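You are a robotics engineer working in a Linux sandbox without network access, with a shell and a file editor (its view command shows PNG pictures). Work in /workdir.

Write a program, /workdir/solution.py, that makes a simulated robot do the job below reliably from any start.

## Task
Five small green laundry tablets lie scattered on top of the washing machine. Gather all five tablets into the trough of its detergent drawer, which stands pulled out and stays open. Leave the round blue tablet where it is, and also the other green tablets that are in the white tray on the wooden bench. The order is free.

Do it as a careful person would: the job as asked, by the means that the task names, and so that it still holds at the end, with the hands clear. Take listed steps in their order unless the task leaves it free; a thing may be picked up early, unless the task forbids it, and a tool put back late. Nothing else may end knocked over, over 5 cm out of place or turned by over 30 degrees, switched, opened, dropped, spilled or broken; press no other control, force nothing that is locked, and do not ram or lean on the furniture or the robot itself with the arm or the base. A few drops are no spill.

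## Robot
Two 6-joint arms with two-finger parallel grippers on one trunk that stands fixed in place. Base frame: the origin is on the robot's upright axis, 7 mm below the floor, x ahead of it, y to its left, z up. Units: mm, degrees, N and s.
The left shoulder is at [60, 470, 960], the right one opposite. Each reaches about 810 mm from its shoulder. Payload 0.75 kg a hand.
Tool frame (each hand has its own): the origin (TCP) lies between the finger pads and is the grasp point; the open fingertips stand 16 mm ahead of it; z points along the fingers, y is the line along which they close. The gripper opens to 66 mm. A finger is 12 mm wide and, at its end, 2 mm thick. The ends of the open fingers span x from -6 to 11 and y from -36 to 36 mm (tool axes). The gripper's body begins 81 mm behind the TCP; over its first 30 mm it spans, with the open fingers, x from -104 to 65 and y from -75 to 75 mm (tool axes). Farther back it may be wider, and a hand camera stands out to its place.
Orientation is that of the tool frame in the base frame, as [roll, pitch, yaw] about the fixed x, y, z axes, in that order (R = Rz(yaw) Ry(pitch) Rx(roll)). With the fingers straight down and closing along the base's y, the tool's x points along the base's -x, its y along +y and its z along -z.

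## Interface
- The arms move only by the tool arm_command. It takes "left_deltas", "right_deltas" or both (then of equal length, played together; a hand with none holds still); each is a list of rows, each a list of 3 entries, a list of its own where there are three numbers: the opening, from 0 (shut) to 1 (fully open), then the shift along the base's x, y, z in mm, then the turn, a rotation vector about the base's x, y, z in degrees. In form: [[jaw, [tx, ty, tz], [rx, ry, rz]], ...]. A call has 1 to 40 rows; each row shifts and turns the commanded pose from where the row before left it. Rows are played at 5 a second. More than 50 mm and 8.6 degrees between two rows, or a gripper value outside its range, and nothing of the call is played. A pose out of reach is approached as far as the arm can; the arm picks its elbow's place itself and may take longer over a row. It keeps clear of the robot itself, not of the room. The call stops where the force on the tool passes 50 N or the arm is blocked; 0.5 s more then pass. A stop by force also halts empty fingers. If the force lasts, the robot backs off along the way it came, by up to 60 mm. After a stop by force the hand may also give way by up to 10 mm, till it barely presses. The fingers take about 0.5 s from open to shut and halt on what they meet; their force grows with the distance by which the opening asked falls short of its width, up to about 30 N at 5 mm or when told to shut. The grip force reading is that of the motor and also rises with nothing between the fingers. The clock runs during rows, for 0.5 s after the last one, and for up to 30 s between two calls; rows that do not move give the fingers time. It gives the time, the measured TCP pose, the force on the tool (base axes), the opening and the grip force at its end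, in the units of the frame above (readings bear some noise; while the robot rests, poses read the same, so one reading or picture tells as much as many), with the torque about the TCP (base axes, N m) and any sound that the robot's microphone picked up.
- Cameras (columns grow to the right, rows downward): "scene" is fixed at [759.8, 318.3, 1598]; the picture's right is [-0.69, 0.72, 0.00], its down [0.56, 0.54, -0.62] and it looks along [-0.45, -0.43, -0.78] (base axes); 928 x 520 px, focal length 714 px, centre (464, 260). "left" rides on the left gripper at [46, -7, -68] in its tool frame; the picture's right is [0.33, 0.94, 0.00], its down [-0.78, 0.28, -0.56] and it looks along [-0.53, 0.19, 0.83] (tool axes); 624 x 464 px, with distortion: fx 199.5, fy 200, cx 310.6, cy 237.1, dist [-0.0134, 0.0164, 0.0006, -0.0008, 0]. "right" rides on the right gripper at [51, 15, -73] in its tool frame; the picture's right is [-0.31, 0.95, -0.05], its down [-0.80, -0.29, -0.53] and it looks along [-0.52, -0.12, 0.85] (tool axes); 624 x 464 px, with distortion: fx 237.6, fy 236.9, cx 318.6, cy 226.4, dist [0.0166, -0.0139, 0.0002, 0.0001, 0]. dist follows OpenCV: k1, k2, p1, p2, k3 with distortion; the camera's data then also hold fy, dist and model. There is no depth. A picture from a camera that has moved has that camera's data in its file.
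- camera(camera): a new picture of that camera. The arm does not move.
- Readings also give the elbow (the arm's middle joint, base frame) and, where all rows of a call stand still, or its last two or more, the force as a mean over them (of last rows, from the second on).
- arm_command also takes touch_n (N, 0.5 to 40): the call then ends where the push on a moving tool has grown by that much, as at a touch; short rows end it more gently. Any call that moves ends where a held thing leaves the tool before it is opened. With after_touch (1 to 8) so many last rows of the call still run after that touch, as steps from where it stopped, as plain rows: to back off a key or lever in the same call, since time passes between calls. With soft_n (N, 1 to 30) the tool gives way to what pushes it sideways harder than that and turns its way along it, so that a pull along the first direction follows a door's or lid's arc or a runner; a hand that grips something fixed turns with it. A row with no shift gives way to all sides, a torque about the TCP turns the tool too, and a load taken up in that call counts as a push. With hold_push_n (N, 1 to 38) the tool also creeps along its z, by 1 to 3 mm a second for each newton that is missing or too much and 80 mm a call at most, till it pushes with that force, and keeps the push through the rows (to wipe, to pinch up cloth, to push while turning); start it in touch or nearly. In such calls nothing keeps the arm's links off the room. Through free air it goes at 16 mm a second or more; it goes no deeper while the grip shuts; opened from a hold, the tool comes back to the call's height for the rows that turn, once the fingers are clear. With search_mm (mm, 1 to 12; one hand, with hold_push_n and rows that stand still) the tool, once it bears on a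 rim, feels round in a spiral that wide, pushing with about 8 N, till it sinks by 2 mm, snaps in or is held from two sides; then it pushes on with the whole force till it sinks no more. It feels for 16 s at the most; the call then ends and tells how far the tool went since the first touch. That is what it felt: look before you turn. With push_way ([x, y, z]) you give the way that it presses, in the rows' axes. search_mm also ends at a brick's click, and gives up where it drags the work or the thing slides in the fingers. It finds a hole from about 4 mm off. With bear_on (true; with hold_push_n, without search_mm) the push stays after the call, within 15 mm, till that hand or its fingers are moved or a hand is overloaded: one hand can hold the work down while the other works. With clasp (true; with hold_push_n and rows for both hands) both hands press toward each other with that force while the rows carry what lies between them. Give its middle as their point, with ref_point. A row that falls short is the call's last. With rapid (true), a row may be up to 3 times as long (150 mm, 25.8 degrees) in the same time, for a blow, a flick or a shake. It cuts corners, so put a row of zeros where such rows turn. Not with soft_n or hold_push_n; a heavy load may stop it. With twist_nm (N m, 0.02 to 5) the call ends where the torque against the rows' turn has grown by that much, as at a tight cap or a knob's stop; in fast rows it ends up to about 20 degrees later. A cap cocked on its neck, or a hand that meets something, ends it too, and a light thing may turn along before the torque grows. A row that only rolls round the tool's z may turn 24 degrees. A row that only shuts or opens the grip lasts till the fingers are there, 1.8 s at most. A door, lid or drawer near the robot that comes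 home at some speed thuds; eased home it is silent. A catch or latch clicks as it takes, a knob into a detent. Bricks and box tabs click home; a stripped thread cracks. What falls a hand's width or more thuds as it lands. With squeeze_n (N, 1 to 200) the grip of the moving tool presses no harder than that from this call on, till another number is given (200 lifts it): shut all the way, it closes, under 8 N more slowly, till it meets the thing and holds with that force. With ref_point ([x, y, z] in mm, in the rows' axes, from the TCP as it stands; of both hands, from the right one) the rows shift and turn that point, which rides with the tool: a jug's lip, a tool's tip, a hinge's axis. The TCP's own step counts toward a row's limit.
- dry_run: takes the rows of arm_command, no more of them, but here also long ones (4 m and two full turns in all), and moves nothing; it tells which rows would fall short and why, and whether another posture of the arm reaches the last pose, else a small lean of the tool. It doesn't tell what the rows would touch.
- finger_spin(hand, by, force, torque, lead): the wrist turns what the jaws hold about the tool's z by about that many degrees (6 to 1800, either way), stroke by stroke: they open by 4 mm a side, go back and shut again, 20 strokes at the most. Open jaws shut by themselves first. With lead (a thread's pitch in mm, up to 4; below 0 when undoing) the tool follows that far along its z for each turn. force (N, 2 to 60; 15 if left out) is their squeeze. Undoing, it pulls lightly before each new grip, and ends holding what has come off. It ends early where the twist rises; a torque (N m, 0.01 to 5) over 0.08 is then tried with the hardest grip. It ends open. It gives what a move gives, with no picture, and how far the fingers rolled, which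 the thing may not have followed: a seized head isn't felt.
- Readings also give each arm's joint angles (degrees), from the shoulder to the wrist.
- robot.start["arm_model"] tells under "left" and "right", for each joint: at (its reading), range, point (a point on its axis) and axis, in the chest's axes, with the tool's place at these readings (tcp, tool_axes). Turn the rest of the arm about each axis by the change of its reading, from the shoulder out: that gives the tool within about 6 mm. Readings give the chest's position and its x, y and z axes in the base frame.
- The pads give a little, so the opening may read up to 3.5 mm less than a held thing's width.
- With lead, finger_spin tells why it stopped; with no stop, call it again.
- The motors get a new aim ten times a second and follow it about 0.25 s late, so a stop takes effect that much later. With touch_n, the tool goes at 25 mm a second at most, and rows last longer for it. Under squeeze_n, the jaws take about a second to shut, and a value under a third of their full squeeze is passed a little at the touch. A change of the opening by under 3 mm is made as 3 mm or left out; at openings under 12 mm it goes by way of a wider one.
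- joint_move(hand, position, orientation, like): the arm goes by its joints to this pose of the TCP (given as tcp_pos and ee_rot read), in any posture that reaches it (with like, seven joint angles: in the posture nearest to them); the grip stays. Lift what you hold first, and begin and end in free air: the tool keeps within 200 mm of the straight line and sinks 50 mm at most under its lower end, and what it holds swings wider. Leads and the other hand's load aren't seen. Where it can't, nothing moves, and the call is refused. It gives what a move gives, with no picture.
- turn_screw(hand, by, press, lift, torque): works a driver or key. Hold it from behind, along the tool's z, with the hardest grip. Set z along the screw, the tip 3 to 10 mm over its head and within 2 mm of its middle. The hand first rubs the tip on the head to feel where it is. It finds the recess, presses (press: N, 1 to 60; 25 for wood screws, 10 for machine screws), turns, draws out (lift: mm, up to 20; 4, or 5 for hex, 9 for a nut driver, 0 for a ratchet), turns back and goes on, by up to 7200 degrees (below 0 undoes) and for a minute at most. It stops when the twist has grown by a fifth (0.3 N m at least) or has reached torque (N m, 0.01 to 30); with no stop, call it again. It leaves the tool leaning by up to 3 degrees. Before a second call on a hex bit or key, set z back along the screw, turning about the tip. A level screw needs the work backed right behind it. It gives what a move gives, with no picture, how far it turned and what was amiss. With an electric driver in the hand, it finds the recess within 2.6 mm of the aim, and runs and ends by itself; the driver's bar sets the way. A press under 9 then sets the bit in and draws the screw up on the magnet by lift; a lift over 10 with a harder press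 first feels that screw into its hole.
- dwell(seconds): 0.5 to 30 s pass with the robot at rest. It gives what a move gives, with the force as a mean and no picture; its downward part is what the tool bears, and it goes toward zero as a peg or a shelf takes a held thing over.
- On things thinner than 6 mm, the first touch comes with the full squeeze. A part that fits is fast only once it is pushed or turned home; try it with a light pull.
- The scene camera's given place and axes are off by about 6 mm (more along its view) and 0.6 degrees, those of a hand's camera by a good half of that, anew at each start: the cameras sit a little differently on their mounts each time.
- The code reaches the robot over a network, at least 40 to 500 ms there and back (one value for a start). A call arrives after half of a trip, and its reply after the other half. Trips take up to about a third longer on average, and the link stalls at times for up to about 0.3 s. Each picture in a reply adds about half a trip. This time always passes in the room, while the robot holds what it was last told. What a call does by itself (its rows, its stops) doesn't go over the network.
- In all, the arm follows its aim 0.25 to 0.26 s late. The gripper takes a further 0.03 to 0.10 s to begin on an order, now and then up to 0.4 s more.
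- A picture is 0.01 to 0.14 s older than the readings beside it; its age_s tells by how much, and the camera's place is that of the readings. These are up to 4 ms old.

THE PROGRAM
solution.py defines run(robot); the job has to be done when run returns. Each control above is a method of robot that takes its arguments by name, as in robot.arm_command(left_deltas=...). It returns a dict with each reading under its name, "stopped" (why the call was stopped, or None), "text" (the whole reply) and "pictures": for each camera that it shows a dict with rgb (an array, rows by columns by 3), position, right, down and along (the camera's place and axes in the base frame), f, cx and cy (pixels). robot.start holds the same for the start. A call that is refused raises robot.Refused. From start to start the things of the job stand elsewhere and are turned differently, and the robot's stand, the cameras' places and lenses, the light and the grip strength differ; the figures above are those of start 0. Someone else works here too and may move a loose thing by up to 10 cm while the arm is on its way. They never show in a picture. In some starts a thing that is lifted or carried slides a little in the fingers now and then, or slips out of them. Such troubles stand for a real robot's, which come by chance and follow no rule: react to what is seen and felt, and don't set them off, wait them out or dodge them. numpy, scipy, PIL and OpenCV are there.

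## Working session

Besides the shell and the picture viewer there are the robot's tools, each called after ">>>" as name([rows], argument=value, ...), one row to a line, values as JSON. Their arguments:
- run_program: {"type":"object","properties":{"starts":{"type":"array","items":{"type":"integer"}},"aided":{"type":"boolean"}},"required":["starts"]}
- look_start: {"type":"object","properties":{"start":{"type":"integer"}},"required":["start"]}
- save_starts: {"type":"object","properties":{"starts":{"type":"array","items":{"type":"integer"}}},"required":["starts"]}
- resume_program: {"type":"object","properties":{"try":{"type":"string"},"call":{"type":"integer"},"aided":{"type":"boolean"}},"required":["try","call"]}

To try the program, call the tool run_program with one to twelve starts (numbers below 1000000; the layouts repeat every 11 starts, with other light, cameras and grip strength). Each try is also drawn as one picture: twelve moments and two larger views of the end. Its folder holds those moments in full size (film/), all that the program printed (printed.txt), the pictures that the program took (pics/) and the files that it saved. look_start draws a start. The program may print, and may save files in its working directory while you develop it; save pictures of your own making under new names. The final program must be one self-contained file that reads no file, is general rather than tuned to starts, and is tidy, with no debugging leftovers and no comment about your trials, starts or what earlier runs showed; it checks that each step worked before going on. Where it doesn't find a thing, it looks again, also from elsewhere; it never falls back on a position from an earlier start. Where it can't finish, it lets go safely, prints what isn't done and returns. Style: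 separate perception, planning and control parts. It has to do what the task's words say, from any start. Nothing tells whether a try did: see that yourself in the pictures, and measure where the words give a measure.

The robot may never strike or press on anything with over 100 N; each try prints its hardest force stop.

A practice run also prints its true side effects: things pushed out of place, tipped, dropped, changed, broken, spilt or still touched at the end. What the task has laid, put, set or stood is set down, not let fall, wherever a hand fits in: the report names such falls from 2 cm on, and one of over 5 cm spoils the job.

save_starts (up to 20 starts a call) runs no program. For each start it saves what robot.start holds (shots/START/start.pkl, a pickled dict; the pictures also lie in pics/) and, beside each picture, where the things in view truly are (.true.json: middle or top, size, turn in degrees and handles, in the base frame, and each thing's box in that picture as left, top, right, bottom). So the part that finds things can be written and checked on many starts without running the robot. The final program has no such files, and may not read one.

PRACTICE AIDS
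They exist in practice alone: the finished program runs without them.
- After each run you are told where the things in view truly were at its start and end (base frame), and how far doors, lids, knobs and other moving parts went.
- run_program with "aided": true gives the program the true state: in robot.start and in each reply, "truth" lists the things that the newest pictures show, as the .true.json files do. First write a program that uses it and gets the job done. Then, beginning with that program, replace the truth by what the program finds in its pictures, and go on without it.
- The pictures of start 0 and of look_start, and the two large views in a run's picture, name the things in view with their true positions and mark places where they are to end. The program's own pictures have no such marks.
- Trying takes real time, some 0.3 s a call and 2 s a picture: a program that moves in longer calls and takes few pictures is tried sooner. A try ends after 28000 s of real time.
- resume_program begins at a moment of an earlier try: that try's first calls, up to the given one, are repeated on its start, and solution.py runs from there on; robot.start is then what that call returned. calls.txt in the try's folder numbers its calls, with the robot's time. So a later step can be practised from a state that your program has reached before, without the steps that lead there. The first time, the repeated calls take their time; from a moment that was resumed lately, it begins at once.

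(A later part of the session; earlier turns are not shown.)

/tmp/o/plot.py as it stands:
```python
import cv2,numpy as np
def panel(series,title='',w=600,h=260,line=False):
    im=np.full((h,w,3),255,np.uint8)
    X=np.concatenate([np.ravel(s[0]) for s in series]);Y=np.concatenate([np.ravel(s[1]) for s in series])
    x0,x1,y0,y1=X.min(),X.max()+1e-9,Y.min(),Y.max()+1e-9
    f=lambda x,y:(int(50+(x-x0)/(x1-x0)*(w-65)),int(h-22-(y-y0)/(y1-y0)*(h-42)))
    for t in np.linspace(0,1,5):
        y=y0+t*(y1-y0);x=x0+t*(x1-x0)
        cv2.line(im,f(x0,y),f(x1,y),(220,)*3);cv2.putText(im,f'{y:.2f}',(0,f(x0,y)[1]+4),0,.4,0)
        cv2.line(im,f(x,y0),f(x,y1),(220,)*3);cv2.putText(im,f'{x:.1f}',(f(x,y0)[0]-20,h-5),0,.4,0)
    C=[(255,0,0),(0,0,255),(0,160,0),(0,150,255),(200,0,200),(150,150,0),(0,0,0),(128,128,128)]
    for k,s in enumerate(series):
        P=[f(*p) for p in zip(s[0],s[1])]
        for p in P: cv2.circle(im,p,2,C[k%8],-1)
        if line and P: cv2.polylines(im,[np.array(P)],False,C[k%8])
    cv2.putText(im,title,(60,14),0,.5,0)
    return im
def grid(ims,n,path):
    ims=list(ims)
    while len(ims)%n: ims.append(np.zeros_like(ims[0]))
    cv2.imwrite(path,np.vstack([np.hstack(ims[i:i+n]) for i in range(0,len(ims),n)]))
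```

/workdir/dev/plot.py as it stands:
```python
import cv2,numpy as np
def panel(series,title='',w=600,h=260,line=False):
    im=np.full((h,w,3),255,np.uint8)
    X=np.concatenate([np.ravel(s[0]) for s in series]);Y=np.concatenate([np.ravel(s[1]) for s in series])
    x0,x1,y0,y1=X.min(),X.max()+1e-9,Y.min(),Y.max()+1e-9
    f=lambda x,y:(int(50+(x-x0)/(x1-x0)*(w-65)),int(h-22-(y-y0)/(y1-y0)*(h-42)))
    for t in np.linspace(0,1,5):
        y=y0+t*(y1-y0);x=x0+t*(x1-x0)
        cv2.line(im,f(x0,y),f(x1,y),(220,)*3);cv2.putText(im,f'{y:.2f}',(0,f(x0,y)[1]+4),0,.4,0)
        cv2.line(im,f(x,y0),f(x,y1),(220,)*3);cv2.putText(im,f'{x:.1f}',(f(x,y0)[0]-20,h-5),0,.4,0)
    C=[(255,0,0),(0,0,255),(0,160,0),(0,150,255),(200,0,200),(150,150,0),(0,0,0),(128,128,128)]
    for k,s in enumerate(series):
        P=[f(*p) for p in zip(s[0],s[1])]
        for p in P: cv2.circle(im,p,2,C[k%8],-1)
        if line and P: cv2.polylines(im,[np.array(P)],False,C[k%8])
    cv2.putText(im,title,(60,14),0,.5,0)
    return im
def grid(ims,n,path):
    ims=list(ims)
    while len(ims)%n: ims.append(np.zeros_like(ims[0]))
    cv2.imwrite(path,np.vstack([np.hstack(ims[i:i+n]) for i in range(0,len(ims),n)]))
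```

```bash
cd /workdir && cat src/b_pictures.py
```

```text
# ======================================================================================
# Perception: what single pictures show
# ======================================================================================

class Picture:
    """One picture with its lens. A view is the pose of the camera in the frame of the points."""

    def __init__(self, data):
        self.rgb = np.asarray(data["rgb"], np.float32)
        self.size = np.array(self.rgb.shape[1::-1])
        axes = Rotation.from_matrix(np.array([data["right"], data["down"], data["along"]]).T)
        self.stated = frame(data["position"], axes.as_matrix())
        self.focal = np.array([data["f"], data.get("fy", data["f"])])
        self.centre = np.array([data["cx"], data["cy"]]) - 0.5
        self.dist = np.array(data.get("dist", np.zeros(5)), float)
        self.smooth = cv2.GaussianBlur(self.rgb, (0, 0), 0.7)
        self.log = np.log(self.smooth + 8)
        self.grey = self.log.mean(axis=2)
        self.brightness = self.smooth.max(axis=2)
        self.dark = self.brightness < 0.36 * np.percentile(self.brightness, 85)
        self.shaded = cv2.dilate(self.dark.astype(np.float32), np.ones((5, 5)))

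    def project(self, view, points):
        """Pixels of points; NaN for those behind the camera or far outside its field."""
        local = apply(inverse(view), points)
        depth = np.where(local[..., 2] > 0.4 * length(local), local[..., 2], np.nan)
        x, y = local[..., 0] / depth, local[..., 1] / depth
        k1, k2, p1, p2, k3 = self.dist
        r2 = x * x + y * y
        gain = 1 + r2 * (k1 + r2 * (k2 + r2 * k3))
        bent = [x * gain + 2 * p1 * x * y + p2 * (r2 + 2 * x * x),
                y * gain + 2 * p2 * x * y + p1 * (r2 + 2 * y * y)]
        return np.stack(bent, axis=-1) * self.focal + self.centre

    def on_plane(self, view, pixels, height):
        """Where the rays of pixels meet a level plane; NaN where they miss it."""
        flat = (np.asarray(pixels, float).reshape(-1, 1, 2) - self.centre) / self.focal
        flat = cv2.undistortPoints(flat, np.eye(3), self.dist)[:, 0]
        rays = np.column_stack([flat, np.ones(len(flat))]) @ view[:3, :3].T
        reach = (height - view[2, 3]) / np.where(rays[:, 2] < -0.02, rays[:, 2], np.nan)
        return view[:3, 3] + rays * np.where(reach > 0, reach, np.nan)[:, None]

    def holds(self, pixels, border=2):
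        return np.all((pixels >= border) & (pixels <= self.size - 1 - border), axis=-1)

    @staticmethod
    def sample(image, pixels):
        """Values of an image at pixels of any shape; zero outside it."""
        flat = np.nan_to_num(pixels, nan=-99.0).reshape(-1, 2)
        grid = np.zeros((-(-max(len(flat), 1) // 1024) * 1024, 2), np.float32)
        grid[:len(flat)] = flat
        values = cv2.remap(image.astype(np.float32, copy=False), grid.reshape(-1, 1024, 2), None, cv2.INTER_LINEAR)
        return values.reshape(len(grid), -1)[:len(flat)].reshape(pixels.shape[:-1] + image.shape[2:])

    def profiles(self, image, pixels, normals, offsets, breadth):
        """Values along the normals, each a mean over a strip of that half breadth."""
        tangents = normals[:, ::-1] * (1, -1)
        grid = (pixels[:, None, None] + offsets[None, :, None, None] * normals[:, None, None]
                + np.arange(-breadth, breadth + 1)[None, None, :, None] * tangents[:, None, None])
        return self.sample(image, grid).mean(axis=2)

    def edge_maps(self, blur, ways=24):
        """For each direction, how near each pixel is to a straight edge that brightens that way (0 to 1)."""
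        dx, dy = cv2.Sobel(self.grey, -1, 1, 0) / 8, cv2.Sobel(self.grey, -1, 0, 1) / 8
        y, x = np.mgrid[-9:10, -9:10]
        maps = []
        for angle in np.arange(ways) * 2 * np.pi / ways:
            c, s = np.cos(angle), np.sin(angle)
            kernel = np.exp(-(x * c + y * s) ** 2 / 0.6 - (y * c - x * s) ** 2 / 40).astype(np.float32)
            across = cv2.filter2D(dx * c + dy * s, -1, kernel / kernel.sum())
            along = np.abs(cv2.filter2D(dy * c - dx * s, -1, kernel / kernel.sum()))
            strength = np.maximum(across - 2.5 * along - 0.002, 0).astype(np.float32)
            strength = cv2.dilate(strength / (strength + 0.015), np.ones((blur | 1, blur | 1), np.uint8))
            maps.append(cv2.GaussianBlur(strength, (0, 0), blur / 2))
        return np.array(maps)

    def edge_support(self, maps, pixels, tangents):
        """Values of edge_maps at pixels for edges that run along the tangents; NaN outside."""
        inside = self.holds(pixels) & np.isfinite(tangents).all(axis=-1)
        column, row = np.moveaxis(np.where(inside[..., None], pixels + 0.5, 0).astype(int), -1, 0)
        angle = np.nan_to_num(np.arctan2(-tangents[..., 0], tangents[..., 1]))
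        way = np.round(angle * len(maps) / (2 * np.pi)).astype(int) % len(maps)
        return np.where(inside, maps[way, row, column], np.nan)


@dataclass
class Edges:
    """Points on the machine's edges; those that slide are given with the drawer shut."""
    points: np.ndarray
    ways: np.ndarray
    slides: np.ndarray
    lines: np.ndarray

    def __getitem__(self, keep):
        return Edges(self.points[keep], self.ways[keep], self.slides[keep], self.lines[keep])

    def at(self, opening):
        return self.points - np.outer(self.slides, (opening, 0, 0))


def machine_edges(spacing):
    """Each edge runs so that, seen from above, its brighter upper face lies on its left."""
    outer, wall = TROUGH_HALF + TROUGH_WALL, TROUGH_FRONT - TROUGH_WALL
    fixed = [((0.5, 98, -3), (0.5, -100, -3)), ((-0.5, 80, -15.5), (-0.5, -80, -15.5)),
             ((-FASCIA, -112, -6.5), (-FASCIA, TOP_RIGHT + 10, -6.5)),
             ((8, TOP_RIGHT, -1.7), (380, TOP_RIGHT, -1.7)), ((TOP_DEPTH, -280, -0.3), (TOP_DEPTH, 98, -0.3)),
             ((TOP_DEPTH - 8, TOP_LEFT, -1.5), (8, TOP_LEFT, -1.5))]
    sliding = [((-FASCIA, 98, -6), (-FASCIA, -98, -6)), ((-1.5, -98, -6.5), (-1.5, 98, -6.5)),
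               ((-14, -PANEL_HALF, -6), (-6, -PANEL_HALF, -6)), ((-6, PANEL_HALF, -6), (-14, PANEL_HALF, -6)),
               ((wall, 74, RIM), (wall, -74, RIM)), ((TROUGH_FRONT, -74, RIM), (TROUGH_FRONT, 74, RIM))]
    sliding += [((24, y, RIM), (190, y, RIM)) for y in (-outer, TROUGH_HALF)]
    sliding += [((190, y, RIM), (24, y, RIM)) for y in (outer, -TROUGH_HALF)]
    rows = []
    for line, (start, end) in enumerate(np.array(fixed + sliding, float)):
        count = max(1, round(length(end - start) / spacing))
        rows += [(start + (end - start) * (k + 0.5) / count, unit(end - start), line >= len(fixed), line)
                 for k in range(count)]
    return Edges(*map(np.array, zip(*rows)))


@dataclass
class EdgeMatches:
    """Model edges with the steps in the picture that might be theirs."""
    edges: Edges
    pixels: np.ndarray
    normals: np.ndarray
    offsets: np.ndarray
    weights: np.ndarray


def match_edges(picture, view, opening, reach, hidden):
    """Look along the normal of each visible model edge for steps in brightness."""
    edges = FINE_EDGES
    points = edges.at(opening)
    pixels = picture.project(view, points)
    keep = (picture.holds(pixels, 8) & in_sight(view[:3, 3], points, opening)
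            & ~(edges.slides & (points[:, 0] > -12)) & (picture.sample(hidden, pixels) < 0.1))
    edges, points, pixels = edges[keep], points[keep], pixels[keep]
    _, thin = np.unique(np.column_stack([edges.lines, pixels // 9]), axis=0, return_index=True)
    edges, points, pixels = edges[thin], points[thin], pixels[thin]
    normals = np.nan_to_num(unit(picture.project(view, points + edges.ways) - pixels))[:, ::-1] * (1, -1)
    offsets = np.arange(-reach - 4, reach + 4.1, 0.5)
    slope = np.gradient(picture.profiles(picture.grey, pixels, normals, offsets, 4), 0.5, axis=1)
    sharp = slope - 0.8 * ndimage.median_filter(slope, size=(1, 21), mode="nearest")
    strength = np.maximum(np.minimum(sharp, slope), -0.1 * sharp)
    before, here, after = strength[:, :-2], strength[:, 1:-1], strength[:, 2:]
    places = pixels[:, None] + offsets[1:-1, None] * normals[:, None]
    peak = ((here > before) & (here >= after) & (here > 0.008) & picture.holds(places, 6)
            & (picture.sample(hidden, places) < 0.1))
    exact = offsets[1:-1] + 0.25 * (after - before) / np.maximum(2 * here - before - after, 1e-9) * peak
    nearby = np.maximum(ndimage.maximum_filter1d(here, 15, axis=1), 1e-9)
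    weights = np.where(peak, here / (here + 0.02) * np.minimum(1, 2 * here / nearby) ** 2, 0)
    best = np.argsort(-weights, axis=1)[:, :5]
    return EdgeMatches(edges, pixels, normals, np.take_along_axis(exact, best, 1), np.take_along_axis(weights, best, 1))


FINE_EDGES = machine_edges(4.0)


def likely_whites(picture, view, tint):
    """Two guesses, for each pixel, at the tint of white; they agree where the top isn't washed out."""
    pixels = picture.project(view, lattice(range(10, 330, 5), np.arange(TOP_RIGHT + 40, TOP_LEFT - 10, 5), [0]))
    pixels = pixels[picture.sample(~picture.dark, pixels) > 0.99]

    def white_among(chosen, otherwise):
        on_top = pixels[picture.sample(chosen, pixels) > 0.99]
        enough = len(on_top) > 60 + 0.2 * len(pixels)
        return np.median(picture.sample(tint, on_top), axis=0) if enough else otherwise

    moderate, bright = ~picture.dark & (picture.brightness < 228), picture.brightness > 228
    room = np.median(tint[moderate], axis=0) if moderate.any() else np.zeros(2)
    washed = white_among(bright, room)
    # Glare washes the colour cast out, so the brightest parts get a white of their own.
    glare = np.interp(picture.brightness, (212, 240), (0, 1))[..., None]
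    for guess in (room, np.clip(room, washed - 0.06, washed + 0.06)):
        white = white_among(moderate, white_among(picture.brightness < 241, guess))
        yield np.float32(white + glare * (white_among(bright, 0.7 * white) - white))


class Colours:
    """Tablet green and tablet blue in a picture, judged against the machine's white."""

    def __init__(self, picture, view):
        tint = picture.log[..., 1:] - picture.log[..., :1]
        hues = [tint - white for white in likely_whites(picture, view, tint)]
        self.greenness = np.mean(hues, axis=0)[..., 0]
        green, blue = np.moveaxis([cv2.GaussianBlur(hue, (0, 0), 0.8) for hue in hues], -1, 0)
        minty = (green > 0.08) & (blue > 0.06 - 0.9 * green) & (blue < 1.2 * green)
        mint = minty.any(axis=0) & ~picture.dark & (picture.smooth[..., 0] < 232)
        # Tablets turn olive only in the trough's warm shade; over the top, olive is a leaf.
        olive = mint & np.all(~minty | (blue < 0.1 * green - 0.02), axis=0)
        if olive.any():
            mint[olive] = picture.on_plane(view, np.argwhere(olive)[:, ::-1], 0.0)[:, 0] < 0
        self.green = cv2.morphologyEx(mint.astype(np.uint8), cv2.MORPH_OPEN, np.ones((3, 3), np.uint8))
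        self.blue = np.any((blue > 0.55) & (blue > green + 0.25), axis=0) & (picture.smooth[..., 2] > 35)


def tablet_hull():
    """Points on the rounded corners of a tablet's green layer, from the tablet's centre."""
    ball = unit(np.array([p for p in itertools.product(range(4), repeat=3) if sum(p) == 3], float))
    half = np.array([TABLET[0], TABLET[1], GREEN_LAYER]) / 2
    corners = [(half - TABLET_BEVEL + TABLET_BEVEL * ball) * signs for signs in itertools.product((-1, 1), repeat=3)]
    return np.vstack(corners) + UP * (TABLET[2] - GREEN_LAYER) / 2


TABLET_HULL = tablet_hull()
BLUE_HULL = np.array([turn(UP * angle) @ (BLUE_TABLET * (0.5, 0, side)) for angle in range(0, 360, 15)
                      for side in (-0.45, 0.45)])


@dataclass
class Outline:
    """Points of a tablet (in its own frame) and the pixels of its green border that they match."""
    points: np.ndarray
    pixels: np.ndarray
    normals: np.ndarray
    share: float

    def misfit(self, picture, view, pose):
        pixels = picture.project(view, apply(pose, self.points))
        return np.nan_to_num(np.sum((pixels - self.pixels) * self.normals, axis=1), nan=50.0)


def match_outline(picture, colours, view, pose, reach_mm, count=56):
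    """Find the border of the green near the outline that a tablet at this pose would have."""
    corners = picture.project(view, apply(pose, TABLET_HULL))
    if not np.isfinite(corners).all():
        return None
    ring = cv2.convexHull(corners.astype(np.float32), returnPoints=False)[:, 0]
    ring = np.append(ring, ring[0])
    sides = np.diff(corners[ring], axis=0)
    run = np.append(0, np.cumsum(length(sides)))
    stops = (np.arange(count) + 0.5) * run[-1] / count
    points = np.column_stack([np.interp(stops, run, column) for column in TABLET_HULL[ring].T])
    pixels = picture.project(view, apply(pose, points))
    normals = unit(sides)[np.searchsorted(run, stops) - 1, ::-1] * (1, -1)
    normals *= np.sign(np.sum(normals * (pixels - pixels.mean(axis=0)), axis=1))[:, None]

    inner = np.vstack([pixels + (pixels.mean(axis=0) - pixels) * share for share in (0.25, 0.5, 0.75)])
    inner = inner[picture.sample(colours.green, inner) > 0.99]
    if len(inner) < 12:
        return None
    level = np.median(picture.sample(colours.greenness, inner)) / 2
    reach = max(2.5, reach_mm * run[-1] / 125)
    offsets = np.linspace(-reach, reach, 2 * int(2 * reach) + 1)
    excess = picture.profiles(colours.greenness, pixels, normals, offsets, 1) - level
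    cost = np.where((excess[:, :-1] > 0) & (excess[:, 1:] <= 0), np.abs(offsets[:-1]), np.inf)
    rows, step = np.arange(count), cost.argmin(axis=1)
    share = excess[rows, step] / np.maximum(excess[rows, step] - excess[rows, step + 1], 1e-6)
    found = pixels + normals * (offsets[step] + np.clip(share, 0, 1) * (offsets[1] - offsets[0]))[:, None]
    keep = (np.isfinite(cost[rows, step]) & picture.holds(found, 4)
            & (picture.sample(picture.dark, found + 3 * normals) < 0.3)
            & (picture.sample(colours.green, found - 2.5 * normals) > 0.5))
    return Outline(points[keep], found[keep], normals[keep], keep.mean()) if keep.sum() >= 10 else None


def finger_edges():
    """Points on the outline of the open fingers as the hand's camera sees it, and the way it runs."""
    points, ways = [], []
    for side in (-1, 1):
        near, far = np.array([(8.5, side * JAW_SPAN / 2, TIP), (-2.1, side * JAW_SPAN / 2, TIP)])
        back, pad = np.array([(0.198, side * 0.451, -1), (-0.353, side * 0.096, -1)])
        ridge = near + (-0.7, side * 1.8, 0)
        for start, end in ((ridge + 22 * back, ridge + 3 * back), (0.8 * near + 0.2 * far, 0.2 * near + 0.8 * far),
                           (far + 4 * pad, far + 45 * pad)):
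            points.append(np.linspace(start, end, 8))
            ways += [side * unit(end - start)] * 8
    return np.vstack(points), np.array(ways)


def match_fingers(picture, mount):
    """Find the outline of the open fingers; mount is the camera's stated pose on the tool."""
    points, ways = finger_edges()
    pixels = picture.project(mount, points)
    normals = unit(picture.project(mount, points + ways) - pixels)[:, ::-1] * (-1, 1)
    grey = picture.smooth.mean(axis=2)
    light = cv2.GaussianBlur((~picture.dark).astype(np.float32), (0, 0), 1.5)
    shifts = np.mgrid[-10:10.1:1, -10:10.1:1, -15:15.1:1.5].reshape(3, -1).T @ mount[:3, :3].T
    trials = picture.project(mount, points + shifts[:, None])
    contrast = picture.sample(light, trials + 2.5 * normals) - picture.sample(light, trials - 2.5 * normals)
    pixels = trials[contrast.sum(axis=1).argmax()]
    offsets = np.arange(-5, 5.01, 0.25)
    rise = np.maximum(np.gradient(picture.profiles(grey, pixels, normals, offsets, 1), axis=1), 1e-6) ** 2
    pixels = pixels + normals * (rise @ offsets / rise.sum(axis=1))[:, None]
    keep = ((picture.sample(grey, pixels + 4 * normals) > 1.8 * picture.sample(grey, pixels - 3 * normals))
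            & picture.holds(pixels, 6))
    return Outline(points[keep], pixels[keep], normals[keep], keep.mean()) if keep.mean() > 0.6 else None


def silhouette(picture, view, thing):
    """Mask of the coloured part of a thing, and the pixel of the mask's top left corner."""
    shapes = [BLUE_HULL if thing.blue else TABLET_HULL]
    if not thing.blue and apply(inverse(thing.body), view[:3, 3])[2] < 0:
        shapes.append(TABLET_HULL * (1, 1, -1))
    rings = [picture.project(view, apply(thing.body, shape)) for shape in shapes]
    if not np.all(np.abs(np.vstack(rings) - picture.centre) < picture.size):
        return None
    corner = np.floor(rings[0].min(axis=0)).astype(int)
    mask = np.zeros(np.ceil(rings[0].max(axis=0) - corner + 1).astype(int)[::-1], np.uint8)
    for ring, value in zip(rings, (1, 0)):
        inner = ring - 0.7 * unit(ring - ring.mean(axis=0))
        cv2.fillConvexPoly(mask, cv2.convexHull(np.int32(16 * (inner - corner))), value, shift=4)
    return mask.astype(np.float32), corner


def window(image, corner, shape):
    """A part of an image, filled up with zeros beyond its border."""
    return cv2.warpAffine(image, np.float32([[1, 0, -corner[0]], [0, 1, -corner[1]]]), tuple(map(int, shape[::-1])))


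def slide_onto(picture, view, evidence, thing):
    """Shift a thing to where its silhouette covers the most evidence; give that sum and the thing."""
    shape = silhouette(picture, view, thing)
    if shape is None:
        return -np.inf, thing
    mask, corner = shape
    play = np.array(mask.shape) // 2 + 1
    sums = cv2.matchTemplate(window(evidence, corner - play[::-1], mask.shape + 2 * play), mask, cv2.TM_CCORR)
    _, best, _, place = cv2.minMaxLoc(cv2.GaussianBlur(sums, (3, 3), 0))
    pixel = picture.project(view, thing.centre) + place - play[::-1]
    shift = picture.on_plane(view, pixel, thing.centre[2])[0] - thing.centre
    return (best, replace(thing, foot=shifted(thing.foot, shift))) if np.isfinite(shift).all() else (-np.inf, thing)


def supports(picture, view, pixels, opening):
    """For the top and the trough's floor, which pixels might show a thing that lies there."""
    top, low = (picture.on_plane(view, pixels, level + TABLET[2]) for level in (0.0, FLOOR))
    on_top = np.all((top[:, :2] > (-FASCIA - 10, TOP_RIGHT - 10)) & (top[:, :2] < (TOP_DEPTH, TOP_LEFT + 10)), axis=1)
    inside = (low[:, 0] > TROUGH_FRONT - opening) & (low[:, 0] < 80) & (np.abs(low[:, 1]) < TROUGH_HALF)
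    inside[inside] = in_sight(view[:3, 3], low[inside], opening)
    return {0.0: on_top, FLOOR: inside}


def is_borne(thing, opening):
    """Whether a thing has the top or the trough's floor under its middle."""
    x, y, _ = thing.centre
    if thing.in_drawer:
        return x > TROUGH_FRONT - opening and abs(y) < TROUGH_HALF
    return x > (-FASCIA if y < -PANEL_HALF else 0) - 2 and TOP_RIGHT - 2 < y < TOP_LEFT + 2


def lacks_white(picture, view, thing, green_pixel):
    """Whether a tablet that is taken to lie white side up has no upper face lighter than its green."""
    if thing.face != WHITE_SIDE_UP:
        return False
    upper = picture.project(view, apply(thing.foot, lattice((-10, 0, 10), (-8, 0, 8), (TABLET[2],))))
    return np.percentile(picture.sample(picture.grey, upper), 25) < picture.grey[green_pixel[::-1]]


def find_things(picture, view, colour, opening, blue):
    """Explain a colour mask by things that lie on the top or in the trough, the plainest first."""
    pixels = np.argwhere(colour)[:, ::-1]
    if not len(pixels):
        return []
    unexplained = np.zeros(colour.shape, np.uint8)
    unexplained[tuple(pixels[np.any(list(supports(picture, view, pixels, opening).values()), axis=0)].T[::-1])] = 1
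    evidence = np.where(colour, 1, picture.shaded - 1).astype(np.float32)
    stances = [(0, 0)] if blue else [(face, yaw) for face in range(4) for yaw in range(0, 180 if face < 2 else 360, 12)]
    things = []
    for _ in range(30):
        _, thickness, _, seed = cv2.minMaxLoc(cv2.distanceTransform(unexplained, cv2.DIST_L2, 3))
        if thickness < 1.5:
            break
        trials = []
        for level, possible in supports(picture, view, [seed], opening).items():
            place = picture.on_plane(view, seed, level + TABLET[2] - GREEN_LAYER / 2)[0]
            close_up = length(place - view[:3, 3]) < 1.2 * picture.focal[0]
            trials += [Thing(upright(*place[:2], level, yaw), face, blue) for face, yaw in stances
                       if possible[0] and (close_up or not face)]
        for count in (6, 1):
            scored = [slide_onto(picture, view, evidence, trial) for trial in trials]
            scored = [(score, trial) for score, trial in scored
                      if is_borne(trial, opening) and not lacks_white(picture, view, trial, seed)]
            scored.sort(key=lambda pair: -pair[0] * (0.8 if pair[1].face else 1))
            trials = [trial for _, trial in scored[:count]]
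        cv2.circle(unexplained, seed, int(2 * thickness + 3), 0, -1)
        shape = silhouette(picture, view, trials[0]) if trials else None
        if shape is None:
            continue
        mask, corner = shape
        covered = window(evidence, corner, mask.shape)[mask > 0]
        hits, misses = np.sum(covered > 0), np.sum(covered < 0)
        if hits > max(20, 0.35 * len(covered), 2.5 * misses):
            ray = view[:3, 3] - trials[0].centre
            grain = ray @ ray / ray[2] / picture.focal[0]
            things.append(replace(trials[0], blur=2.5 * grain + 25 * max(0, 0.9 - hits / len(covered))))
            taken = cv2.dilate(window(mask, -corner, colour.shape), np.ones((5, 5))) > 0
            unexplained[taken], evidence[taken] = 0, -0.2
    return things


def search_machine(picture, count=3, cell=5.0):
    """The likeliest stands (x, y, yaw, opening) of the machine, by where its edges would lie."""
    maps = picture.edge_maps(5) - 0.25
    busy = cv2.blur(np.maximum(maps.max(axis=0) + 0.25, picture.dark), (5, 5))
    edges = machine_edges(20.0)
    edges = edges[~edges.slides | (edges.points[:, 0] < 110)]
    layers = np.round(np.column_stack([edges.ways[:, :2], edges.points[:, 2] / 18])) * (1, 1, 18)
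    plain = np.mgrid[30:330:60, TOP_RIGHT + 60:TOP_LEFT - 20:60].reshape(2, -1).T
    openings = np.arange(round(90 / cell), round(210 / cell))
    low, shape = np.array([-150.0, -650.0]), (round(950 / cell), round(1300 / cell))
    margin = np.array([-30.0, TOP_RIGHT - 8])
    grid = np.moveaxis(np.indices(np.add(shape, round(630 / cell))), 0, -1) * cell + low + margin

    def total(image, points):
        starts = np.round((points[:, :2] - margin) / cell).astype(int)
        return sum(image[i:i + shape[0], j:j + shape[1]] for i, j in starts)

    stands = []
    for yaw in np.arange(-70, 71, 2.0):
        view = inverse(upright(0, 0, TOP_HEIGHT, yaw)) @ picture.stated
        pixels = {z: picture.project(view, np.dstack([grid, np.full(grid.shape[:2], z)])) for z in set(layers[:, 2])}
        body = total(picture.sample(0.2 - busy, pixels[0]), plain)
        drawer = np.zeros(shape)
        for dx, dy, z in np.unique(layers + 0.0, axis=0):
            tangents = (dx + dy) * np.gradient(pixels[z], axis=int(dy != 0))
            support = np.nan_to_num(picture.edge_support(maps, pixels[z], tangents))
            group = edges[np.all(layers == (dx, dy, z), axis=1)]
            body += total(support, group.points[~group.slides])
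            drawer += 1.5 * total(support, group.points[group.slides])
        scores = np.array([body[openings[-1]:] + drawer[openings[-1] - k:-k] for k in openings])
        k, i, j = np.unravel_index(scores.argmax(), scores.shape)
        x, y, _ = turn(UP * yaw) @ (*(low + cell * np.array([i + openings[-1], j])), 0)
        stands.append((scores.max(), (x, y, yaw, cell * openings[k])))
    return [stand for score, stand in sorted(stands, reverse=True)[:count] if score > 33]
```

```bash
cd /workdir && cat src/d_planning.py src/e_control.py; cat dev/r1.py
```

```text
# ======================================================================================
# Planning: hand poses in the machine's frame
# ======================================================================================

TIP_HEIGHT = 4.0            # of the fingertips over the surface while they grip
RELEASE_GAP = 9.0           # how much the fingers open to let go
AMPLE = 9.0                 # more clearance than this isn't worth anything
TWIST_LIMIT = 140.0
SPOT_PITCHES = (45.0, 37.5)  # ample and tight room for one tablet and the fingers beside it
REAR_CORNER = np.array([[(330, TOP_RIGHT - 100, 0), (TOP_DEPTH, -240, 500)]], float)     # a plant stands here


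@dataclass
class Grasp:
    pose: np.ndarray
    opening: float
    width: float
    tilt: float
    merit: float

    def fits(self, reading):
        """Whether shut fingers that read this opening hold the tablet; it may sit a little askew."""
        return -5 < reading - self.width < 7


@dataclass
class Load:
    """A tablet between the fingers, with its foot in the tool's frame, and how it was taken."""
    tablet: Thing
    grasp: Grasp

    @property
    def points(self):
        return apply(self.tablet.foot, lattice((-0.5, 0, 0.5), (-0.5, 0, 0.5), (0, 1)) * self.tablet.size)


def hand_points(opening, mount):
    """Points on the outside of the fingers, their rail, the housing and the camera, in the tool's frame."""
    sections = np.array([(-73, -28, 28, 31), (-52, -28, 28, 28), (-40, -25, 27, 26), (0, -10, 14, 9), (TIP, -4, 10, 3)])
    parts = []
    for z in np.linspace(-73, TIP, 16):
        low, high, thickness = (np.interp(z, sections[:, 0], column) for column in sections.T[1:])
        parts.append(lattice(np.linspace(low, high, 3), np.array([-1, 1]) * (opening / 2 + thickness), [z]))
    parts.append(lattice((-23, 23), np.linspace(-77, 77, 15), (-73, -92)))
    parts.append(lattice((-112, -95, -78, -60), (-25, 0, 25), (-94, -120)))
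    parts.append(apply(mount, 16 * unit(lattice(*[(-1, 0, 1)] * 3)) - (0, 0, 10)))
    return np.vstack(parts)


def clearance(world, points, level, ignore=None):
    """Least distance of each cloud of points from everything but the surface at this level."""
    boxes = machine_boxes(world.opening)
    gaps = [depth_or_gap(np.maximum(low - points, points - high))
            for low, high in (boxes[:-1] if level < RIM else REAR_CORNER)]
    middle = points.reshape(-1, 3).mean(axis=0)
    # Tablets that are in the trough already may be passed more closely.
    gaps += [thing.gap(points) + 4 * thing.in_drawer for thing in world.things
             if thing is not ignore and length(thing.centre - middle) < 400]
    return np.min(gaps, axis=(0, -1))


def strain(world, chain, positions, axes):
    """Cost of an arm that is nearly stretched or a wrist that is far twisted; endless beyond the limits."""
    shoulder = apply(inverse(world.machine), chain.shoulder)
    slack = chain.span - length(positions + axes @ chain.wrist_in_tool - shoulder)
    away = positions - shoulder
    twist = np.abs(wrap(heading(axes[:, 1]) - 90 - np.degrees(np.arctan2(away[..., 1], away[..., 0]))))
    return np.where((slack < 12) | (twist > TWIST_LIMIT), np.inf, 0.25 * np.maximum(30 - slack, 0) + twist / 100)


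def plan_grasp(world, chain, tablet, failures=0, near=None):
    """The best way for this arm to take a tablet from above, or None.

    After failures, its long and its short sides are favoured in turn. near favours a present pose.
    """
    best = None
    for quarter, skew, tilt, spare in itertools.product(range(4), range(-18, 19, 6), range(0, 51, 5), (28, 20, 12)):
        axes = tool_axes(heading(tablet.foot[:3, 0]) + 90 * quarter + skew, tilt)
        width, breadth = tablet.size[[1, 0] if quarter % 2 == 0 else [0, 1]]
        opening = min(JAW_SPAN, width + spare + breadth * abs(np.radians(skew)) / 2)
        position = tablet.foot[:3, 3] - axes @ (2.5, 0, TIP - 5) * (1, 1, 0)
        position[2] += max(TIP_HEIGHT, tablet.size[2] - 18) - (axes @ (9, 0, TIP))[2]
        cost = (strain(world, chain, position, axes) + 0.1 * tilt + 0.012 * skew ** 2 + 0.2 * (28 - spare)
                + 0.12 * (width - TABLET[1]) + 4 * (failures > 1 and (quarter + failures) % 2 == 0))
        if near is not None:
            cost += min(2.5, 0.05 * length(turn_vector(axes @ near[:3, :3].T)))
        if np.isinf(cost) or (best and AMPLE - cost <= best.merit):
            continue
        hand = hand_points(opening, world.mounts[chain.hand])
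        points = position + hand @ axes.T
        gap = min(clearance(world, points, 0.0, tablet), points[hand[:, 2] < -40, 2].min() - 2, AMPLE)
        if gap > -3 and (best is None or gap - cost > best.merit):
            best = Grasp(frame(position, axes), opening, width, tilt, gap - cost)
    return best


def rate_spots(world, chain, load, spots, stances):
    """For each spot the best of the stances (azimuth, tilt, roll, gap below) to set a load down there."""
    stances = np.array(stances)
    azimuth, slant, roll, gap = np.abs(stances - (0, load.grasp.tilt, 0, 0)).T
    costs = 0.02 * np.abs(wrap(azimuth, 90)) + 0.08 * slant + 0.2 * np.maximum(slant - 25, 0) + 0.14 * roll + 0.4 * gap
    body = np.vstack([hand_points(load.grasp.width + RELEASE_GAP, world.mounts[chain.hand]), load.points])
    merits, poses = np.full(len(spots), -20.0), [None] * len(spots)
    for index in np.argsort(costs):
        *angles, lift = stances[index]
        axes = tool_axes(*angles)
        cloud = body @ axes.T
        positions = spots - (*(axes @ load.tablet.centre)[:2], cloud[:, 2].min() - lift)
        cost = costs[index] + strain(world, chain, positions, axes)
        hopeful = np.flatnonzero(AMPLE - cost > merits)
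        if len(hopeful):
            gaps = np.minimum(clearance(world, positions[hopeful, None] + cloud, spots[0, 2]), AMPLE)
            for spot, merit in zip(hopeful, gaps + np.minimum(gaps - 4, 0) - cost[hopeful]):
                if merit > merits[spot]:
                    merits[spot], poses[spot] = merit, frame(positions[spot], axes)
    return merits, poses


def pack(spots, pitch):
    """Indices of spots that leave room for one another, those that crowd the rest least first."""
    clash = np.abs(spots[:, None] - spots[None]).max(axis=2) < pitch - 0.1
    free, chosen = np.ones(len(spots), bool), []
    while free.any():
        chosen.append(np.where(free, clash[:, free].sum(axis=1), np.inf).argmin())
        free &= ~clash[chosen[-1]]
    return chosen


def plan_deposit(world, chain, load, count):
    """A pose that sets the load down in the trough and leaves room for count tablets in all, or None."""
    front = TROUGH_FRONT - world.opening
    spots = lattice(np.arange(front + 27, min(front + 120, 0), 7.5), np.arange(-45, 46, 7.5), [FLOOR])
    stances = lattice(range(0, 360, 30), (-10, 0, 10, 20, 30), (-12, 0, 12), (0, 7))
    merits, poses = rate_spots(world, chain, load, spots, stances)
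    for wanted, pitch in itertools.product(range(count, 0, -1), SPOT_PITCHES):
        for least in np.arange(merits.max(), max(merits.max() - 5.1, -4), -0.5):
            good = np.flatnonzero(merits >= least)
            chosen = good[pack(spots[good], pitch)]
            if len(chosen) >= wanted:
                return poses[chosen[0]]
    # The floor is full: lay the tablet on the others.
    merits, poses = rate_spots(world, chain, load, spots + UP * (TABLET[2] + 1), stances[::2])
    return poses[merits.argmax()] if merits.max() > -6 else None


def plan_relay(world, chain, load, taker):
    """A pose that sets the load down on a free part of the top that the taker reaches well, or None."""
    spots = lattice(range(45, 260, 15), np.arange(TOP_RIGHT + 70, TOP_LEFT - 50, 15), [0])
    stances = lattice(range(0, 360, 15), sorted({load.grasp.tilt, 15, 25, 35, 45}), [0], [0])
    merits, poses = rate_spots(world, chain, load, spots, stances)
    room = np.min([np.full(len(spots), 55.0)] + [thing.gap(spots) for thing in world.things], axis=0)
    distance = length((apply(world.machine, spots) - taker.shoulder)[:, :2])
    merits += 0.25 * room - 0.08 * np.maximum(distance - 550, 0)
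    return max(zip(merits, poses), key=lambda pair: (pair[1] is not None, pair[0]))[1]


def plan_look(world, chain, place, twist):
    """A pose near a place, with the fingers as upright as the arm's reach allows."""
    position = apply(world.machine, place)
    for tilt in range(0, 36, 5):
        pose = frame(position, tool_axes(heading(position - chain.shoulder) + twist, tilt))
        if chain.slack(pose) > 35:
            break
    return inverse(world.machine) @ chain.within_reach(pose, 35.0)


def plan_survey(world, chain, over_drawer):
    """Places and twists from which a hand's camera sees many of the machine's edges."""
    if over_drawer:
        middle = -world.opening / 2
        views = [((middle, 0, 170), 0), ((middle, 0, 90), 35), ((20, -40, 110), -25)]
    else:
        side = np.clip(apply(inverse(world.machine), chain.shoulder)[1], -220, 0)
        views = [((-50, side, 170), 0), ((-30, side + 50, 100), 25), ((30, side, 110), -30)]
    return views + [((x - 20, y - 30, z + 40), -twist - 15) for (x, y, z), twist in views]


def plan_search(world):
    """Places and twists from which a hand's camera sees all of the trough, and then all of the top."""
    return ([((-world.opening / 2, 0, 80), twist) for twist in (0, 60, -60)]
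            + [((x, y, 140), twist) for y in (0, -170, -340) for x, twist in ((30, 25), (150, -25))])


def plan_rest(chain, inward=50.0):
    """A pose high in front of an arm's shoulder; this one is in the base frame."""
    return frame(chain.shoulder + (240, -np.sign(chain.shoulder[1]) * inward, 160), tool_axes(0))
# ======================================================================================
# Control
# ======================================================================================

SQUEEZE = 14.0


class Miss(Exception):
    """A step didn't work, but may be tried again."""


class Arm:
    """Moves one arm along straight lines, making up for the sag and friction of its soft joints."""

    # A joint rests behind its command: by its sag, and by its play against the way it last went.
    SAG = np.array([0.0, 0.2, 0.08, 1.5, 0.5, 0.0])              # degrees per N m
    PLAY = np.array([0.15, 0.56, 0.42, 0.15, 0.2, 0.2])          # degrees
    PLAY_GROWTH = np.array([0.0, 0.087, 0.0, 0.0, 0.0, 0.0])     # degrees per N m

    def __init__(self, robot, hand):
        self.robot, self.hand = robot, hand
        self.chain = Chain(robot.start, hand)
        self.jaw = JAW_SPAN
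        self.trim = np.zeros((2, 6))    # what the lag lately differed by, going down and going up
        self.note(robot.start)
        self.stated_mount = inverse(self.reading) @ Picture(robot.start["pictures"][hand]).stated
        self.command = self.reading

    def note(self, reply):
        axes = Rotation.from_euler("xyz", reply[self.hand + "_ee_rot"], degrees=True).as_matrix()
        self.reading = frame(reply[self.hand + "_tcp_pos"], axes)
        self.joints = self.chain.solve(self.reading)
        self.posture = [float(angle) for angle in reply[self.hand + "_joint angles"]]
        self.width = reply[self.hand + "_gripper_width"]

    def picture(self):
        """A picture from the hand. Its camera's place also tells where the arm has come to rest."""
        picture = Picture(self.robot.camera(camera=self.hand)["pictures"][self.hand])
        self.reading = picture.stated @ inverse(self.stated_mount)
        self.joints = self.chain.solve(self.reading)
        return picture

    def swing_to(self, pose):
        """Go by the joints through free air. This also makes the commanded pose known exactly."""
        angles = Rotation.from_matrix(pose[:3, :3]).as_euler("xyz", degrees=True)
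        self.finish(self.robot.joint_move(hand=self.hand, position=pose[:3, 3].tolist(),
                                          orientation=angles.tolist(), like=self.posture), pose)

    def finish(self, reply, command):
        self.note(reply)
        self.command = command
        if reply["stopped"]:
            self.command = self.chain.pose(self.joints + self.lag(self.joints, 0))
            raise Miss(reply["stopped"])

    def play(self, commands):
        """Send commanded poses, one a row, in as few calls as the limits allow."""
        steps = []
        for start, end in zip([self.command] + commands, commands):
            shift, vector = difference(end, start)
            count = int(max(length(shift) / 48, length(vector) / 8.4)) + 1
            row = [self.jaw / JAW_SPAN, (shift / count).tolist(), (vector / count).tolist()]
            steps += [(row, between(start, end, (k + 1) / count)) for k in range(count)]
        for first in range(0, len(steps), 40):
            rows, poses = zip(*steps[first:first + 40])
            self.finish(self.robot.arm_command(**{self.hand + "_deltas": list(rows)}, squeeze_n=SQUEEZE), poses[-1])

    def set_jaw(self, opening):
        self.jaw = float(np.clip(opening, 0, JAW_SPAN))
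        self.play([self.command] * 4)

    def lag(self, joints, ways):
        load = self.chain.load(joints)
        trim = self.trim[0] * (1 - ways) / 2 + self.trim[1] * (1 + ways) / 2
        return ways * (self.PLAY + self.PLAY_GROWTH * np.abs(load)) - self.SAG * load + trim

    def line(self, start, end, step):
        """Poses from start to end, easing in and out; the wrist never twists through its back."""
        twists = [self.chain.twist(pose) + heading(pose[:3, 3] - self.chain.shoulder) for pose in (start, end)]
        leans = [frame(pose[:3, 3], turn(-UP * twist) @ pose[:3, :3]) for pose, twist in zip((start, end), twists)]
        shift, lean = difference(leans[1], leans[0])
        count = int(max(length(shift) / step, np.hypot(length(lean), twists[1] - twists[0]) / 5.5)) + 2
        poses = []
        for moment in np.arange(1, count + 1) / count:
            share = moment - 0.08 * np.sin(2 * np.pi * moment)
            pose = between(*leans, share)
            twist = twists[0] + share * (twists[1] - twists[0])
            poses.append(self.chain.within_reach(frame(pose[:3, 3], turn(UP * twist) @ pose[:3, :3])))
        return poses

    def move(self, goals, step):
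        """Pass through poses, as the arm reads them. Gives the last joint goal and the ways the joints went."""
        path, commands = [self.joints], []
        for start, end in zip([self.reading] + goals, goals):
            path = path[-1:] + [self.chain.solve(pose) for pose in self.line(start, end, step)]
            ways = np.clip(np.diff(path, axis=0) / 0.03, -1, 1)
            ways = np.vstack([ways, ways[-1]])
            commands += [self.chain.pose(joints + self.lag(joints, way)) for joints, way in zip(path, ways)]
            commands.append(commands[-1])
        self.play(commands)
        return path[-1], ways[-1]

    def reach(self, goals, step, tolerance=np.inf, blocked=30.0):
        """Move through poses, then correct until the hand rests within tolerance of the last.

        A hand that ends farther off than blocked has met something, and isn't pressed on.
        """
        self.trim *= 0.5 if length(difference(goals[-1], self.reading)[0]) > 80 else 0.9
        for _ in range(3):
            wanted, ways = self.move(goals, step)
            miss = length(difference(self.chain.pose(wanted), self.reading)[0])
            log("   miss", self.hand, difference(self.reading, self.chain.pose(wanted))[0], np.round(10 * (self.joints - wanted)), ways)  # DEV
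            if miss > blocked:
                raise Miss(f"something is in the {self.hand} hand's way")
            if np.isfinite(tolerance):
                sides = np.array([ways < -0.9, ways > 0.9])
                self.trim = np.clip(self.trim + 0.8 * sides * (wanted - self.joints), -1.2, 1.2)
            if miss < tolerance:
                return
            goals = goals[-1:]
"replay the looks of runs: agreement and error of the things found against the truth"
from lib import *
from multiprocessing import Pool
cv2.setNumThreads(1)
def setup(name):
    d=rundir(name);s=int(name.split('start')[1]);st,rec=pickle.load(open(d+'/rec.pkl','rb'))
    mounts={h:measure_mount(Picture(st['pictures'][h]),inverse(pose_of(st,h))@Picture(st['pictures'][h]).stated) for h in HANDS};ch={h:Chain(st,h) for h in HANDS}
    stated={h:inverse(pose_of(st,h))@Picture(st['pictures'][h]).stated for h in HANDS}
    L=[(n,c,Picture(x)) for n,c,x in looks(d)]
    L=[(n,c,p,None if c=='scene' else ch[c].solve(p.stated@inverse(stated[c]))) for n,c,p in L]
    f=f'/tmp/stand_{name}.pkl'
    if not os.path.exists(f): pickle.dump([(0,search_machine(L[0][2])[0])],open(f,'wb'))
    return s,World(pickle.load(open(f,'rb'))[0][1],mounts),ch,L
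def one(name):
    s,w,ch,L=setup(name);out=[];t0=time.time();T=true_things(s)
    for n,c,p,q in L[:LIM]:
        if c=='scene':
            a=w.see_scene(p)
            if out and LIM<100: continue
        else: a=w.see_from_hand(p,ch[c],q)
        E=[min(length(t.centre-u.centre) for u in T) for t in w.fit.things if t.blur<8 and not t.in_drawer];E=[e for e in E if e<20]
        if LIM>100:
            x=f"D{len(w.tablets(True))}/{w.counted}T{len(w.tablets(False))}{'f'*sum(t.face>0 for t in w.things)}{'' if a else 'X'}"
            if not out or out[-1].split(':')[1]!=x: out.append(f'{n}:{x}')
            continue
        out.append(f"{n}{c[0]}:{100*w.fit.agreement(.65):.0f}{'' if a else 'X'}/{np.median(E) if E else 0:.0f}")
    return f'{name} {time.time()-t0:.0f}s '+' '.join(out)
if __name__=='__main__':
    LIM=int(sys.argv[1]);print('\n'.join(Pool(2).map(one,sys.argv[2:] or ['009_start0']+[f'010_start{k}' for k in (2,3,5,6,7,9)],1)))
```

```bash
cd /workdir && export OMP_NUM_THREADS=1 && cd dev && python r1.py 99 020_start4107 019_start4107 020_start110002 020_start5500; cat ../runs/020_start4107/printed.txt; cat lib.py; cat ov.py
```

```text
93 BADLOOK left a0.52 z1.4 o185 n1 D(-104,45) D(-97,-42) T(44,-47) T(183,-273) T(184,-325) B(195,-120)
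A step didn't work: the left hand has lost its bearings
96 BADLOOK left a0.50 z1.4 o185 n1 D(-104,45) D(-97,-42) T(44,-47) T(183,-273) T(184,-325) B(195,-120)
108 BADLOOK left a0.39 z0.9 o185 n2 D(-99,45) D(-98,-43) T(50,-45) T(184,-325) T(184,-268) B(203,-116)
139 BADLOOK left a0.50 z1.3 o185 n3 D(-96,45) D(-96,-43) D(-94,2) T(43,-49) T(182,-270) B(203,-116)
A step didn't work: the left hand has lost its bearings
142 BADLOOK left a0.50 z1.3 o185 n3 D(-96,45) D(-96,-43) D(-94,2) T(43,-49) T(182,-270) B(203,-116)
A step didn't work: the tablet is no longer where it was
Done: all five tablets lie in the detergent drawer.
219 END F35 real 678
import glob,pickle,sys,time
for _f in sorted(glob.glob('/workdir/src/*.py')): exec(compile(open(_f).read(),_f,'exec'))
import tr
from plot import panel,grid
np.set_printoptions(precision=1,suppress=True,linewidth=200)
FR,CAMS=pickle.load(open('/workdir/dev/frames.pkl','rb'))
def true_machine(s):
    O,yaw,o=FR[s%11]; return upright(*O,yaw)@frame((-88,0,0)),o
_tt={}
def true_tabs(s):
    if s%11 not in _tt:
        M,_=true_machine(s)
        _tt[s%11]=[inverse(M)@upright(*t['centre'][:2],M[2,3],t['yaw']) for t in tr.tabs(s)]
    return _tt[s%11]
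def dots(im,px,col,z=1,r=1):
    for p in np.reshape(px,(-1,2)):
        if np.isfinite(p).all() and abs(p).max()<5000: cv2.circle(im,(int((p[0]+.5)*z),int((p[1]+.5)*z)),r,col,-1)
def bgr(p,z=1): return cv2.resize(p.rgb[...,::-1].astype(np.uint8),None,fx=z,fy=z,interpolation=cv2.INTER_CUBIC)
def pose_of(r,h): return frame(r[h+'_tcp_pos'],Rotation.from_euler('xyz',r[h+'_ee_rot'],degrees=True).as_matrix())
def true_things(s):
    M,_=true_machine(s)
    return [Thing(t) for t in true_tabs(s)]+[Thing(inverse(M)@upright(*t['centre'][:2],M[2,3],0),blue=True) for t in tr.things(s)['cistern tablet'] if t['centre'][2]<M[2,3]+25]
def grade(things,s):
    T=true_things(s);E=[];extra=[]
    for a in things:
        b=min([t for t in T if t.blue==a.blue],key=lambda t:length(t.centre-a.centre));d=length(b.centre-a.centre)
        if d>25 or a.face: extra.append((a.centre.round().astype(int).tolist(),a.face,int(a.blue),round(a.blur)))
        else: E.append((d,0 if a.blue else abs(wrap(heading(a.foot[:3,0])-heading(b.foot[:3,0]),180)),a.blur))
    return np.array(E).reshape(-1,3),extra
def overlay(fit,z=1):
    p=fit.picture;v,o=fit.state();im=bgr(p,z);m=match_edges(p,v,o,4,fit.hidden);c=fit.closeness()
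    dots(im,m.pixels[c>.4],(0,160,0),z);dots(im,m.pixels[c<=.4],(0,0,255),z)
    for t in fit.things:
        px=p.project(v,apply(t.body,BLUE_HULL if t.blue else TABLET_HULL))
        if np.isfinite(px).all(): cv2.polylines(im,[cv2.convexHull(np.int32((px+.5)*z))],True,(0,0,255) if t.face else (255,0,255))
    return im
import json,os
def load_pic(f):
    d=json.load(open(f[:-4]+'.json'));d['rgb']=cv2.imread(f)[...,::-1];return d
def looks(run):
    "sequence of (n, cam, data) for the looks of a run"
    F=sorted(glob.glob(run+'/pics/*.png'))[3:];st,rec=pickle.load(open(run+'/rec.pkl','rb'))
    N=dict(zip([i+1 for i,r in enumerate(rec) if r[0]=='camera'],F))
    seen=set()
    for l in open(run+'/log.txt'):
        w=l.split()
        if w[1] in('look','BADLOOK') and w[0] not in seen: seen.add(w[0]);yield int(w[0]),w[2],load_pic(N[int(w[0])])
def rundir(a): return sorted(glob.glob('/workdir/runs/*'+a))[-1]
import sys,glob,cv2
sys.path.insert(0,'/workdir/dev')
from plot import grid
ims=[]
for a in sys.argv[1:]:
    if '_' in a: d=sorted(glob.glob('/workdir/runs/*'+a))[-1];continue
    im=cv2.imread(f'{d}/o{int(a):03d}.jpg');ims.append(cv2.resize(im,(520,387),interpolation=cv2.INTER_AREA))
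grid(ims,min(3,len(ims)),'/tmp/p.png')multiprocessing.pool.RemoteTraceback: 
"""
Traceback (most recent call last):
  File "/workdir/dev/r1.py", line 15, in one
    s,w,ch,L=setup(name);out=[];t0=time.time();T=true_things(s)
             ~~~~~^^^^^^
  File "/workdir/dev/r1.py", line 6, in setup
    d=rundir(name);s=int(name.split('start')[1]);st,rec=pickle.load(open(d+'/rec.pkl','rb'))
                                                                    ~~~~^^^^^^^^^^^^^^^^^^^
FileNotFoundError: [Errno 2] No such file or directory: '/workdir/runs/019_start4107/rec.pkl'
"""

The above exception was the direct cause of the following exception:

Traceback (most recent call last):
  File "/workdir/dev/r1.py", line 29, in <module>
    LIM=int(sys.argv[1]);print('\n'.join(Pool(2).map(one,sys.argv[2:] or ['009_start0']+[f'010_start{k}' for k in (2,3,5,6,7,9)],1)))
                                         ~~~~~~~~~~~^^^^^^^^^^^^^^^^^^^^^^^^^^^^^^^^^^^^^^^^^^^^^^^^^^^^^^^^^^^^^^^^^^^^^^^^^^^^^^^
FileNotFoundError: [Errno 2] No such file or directory: '/workdir/runs/019_start4107/rec.pkl'
```

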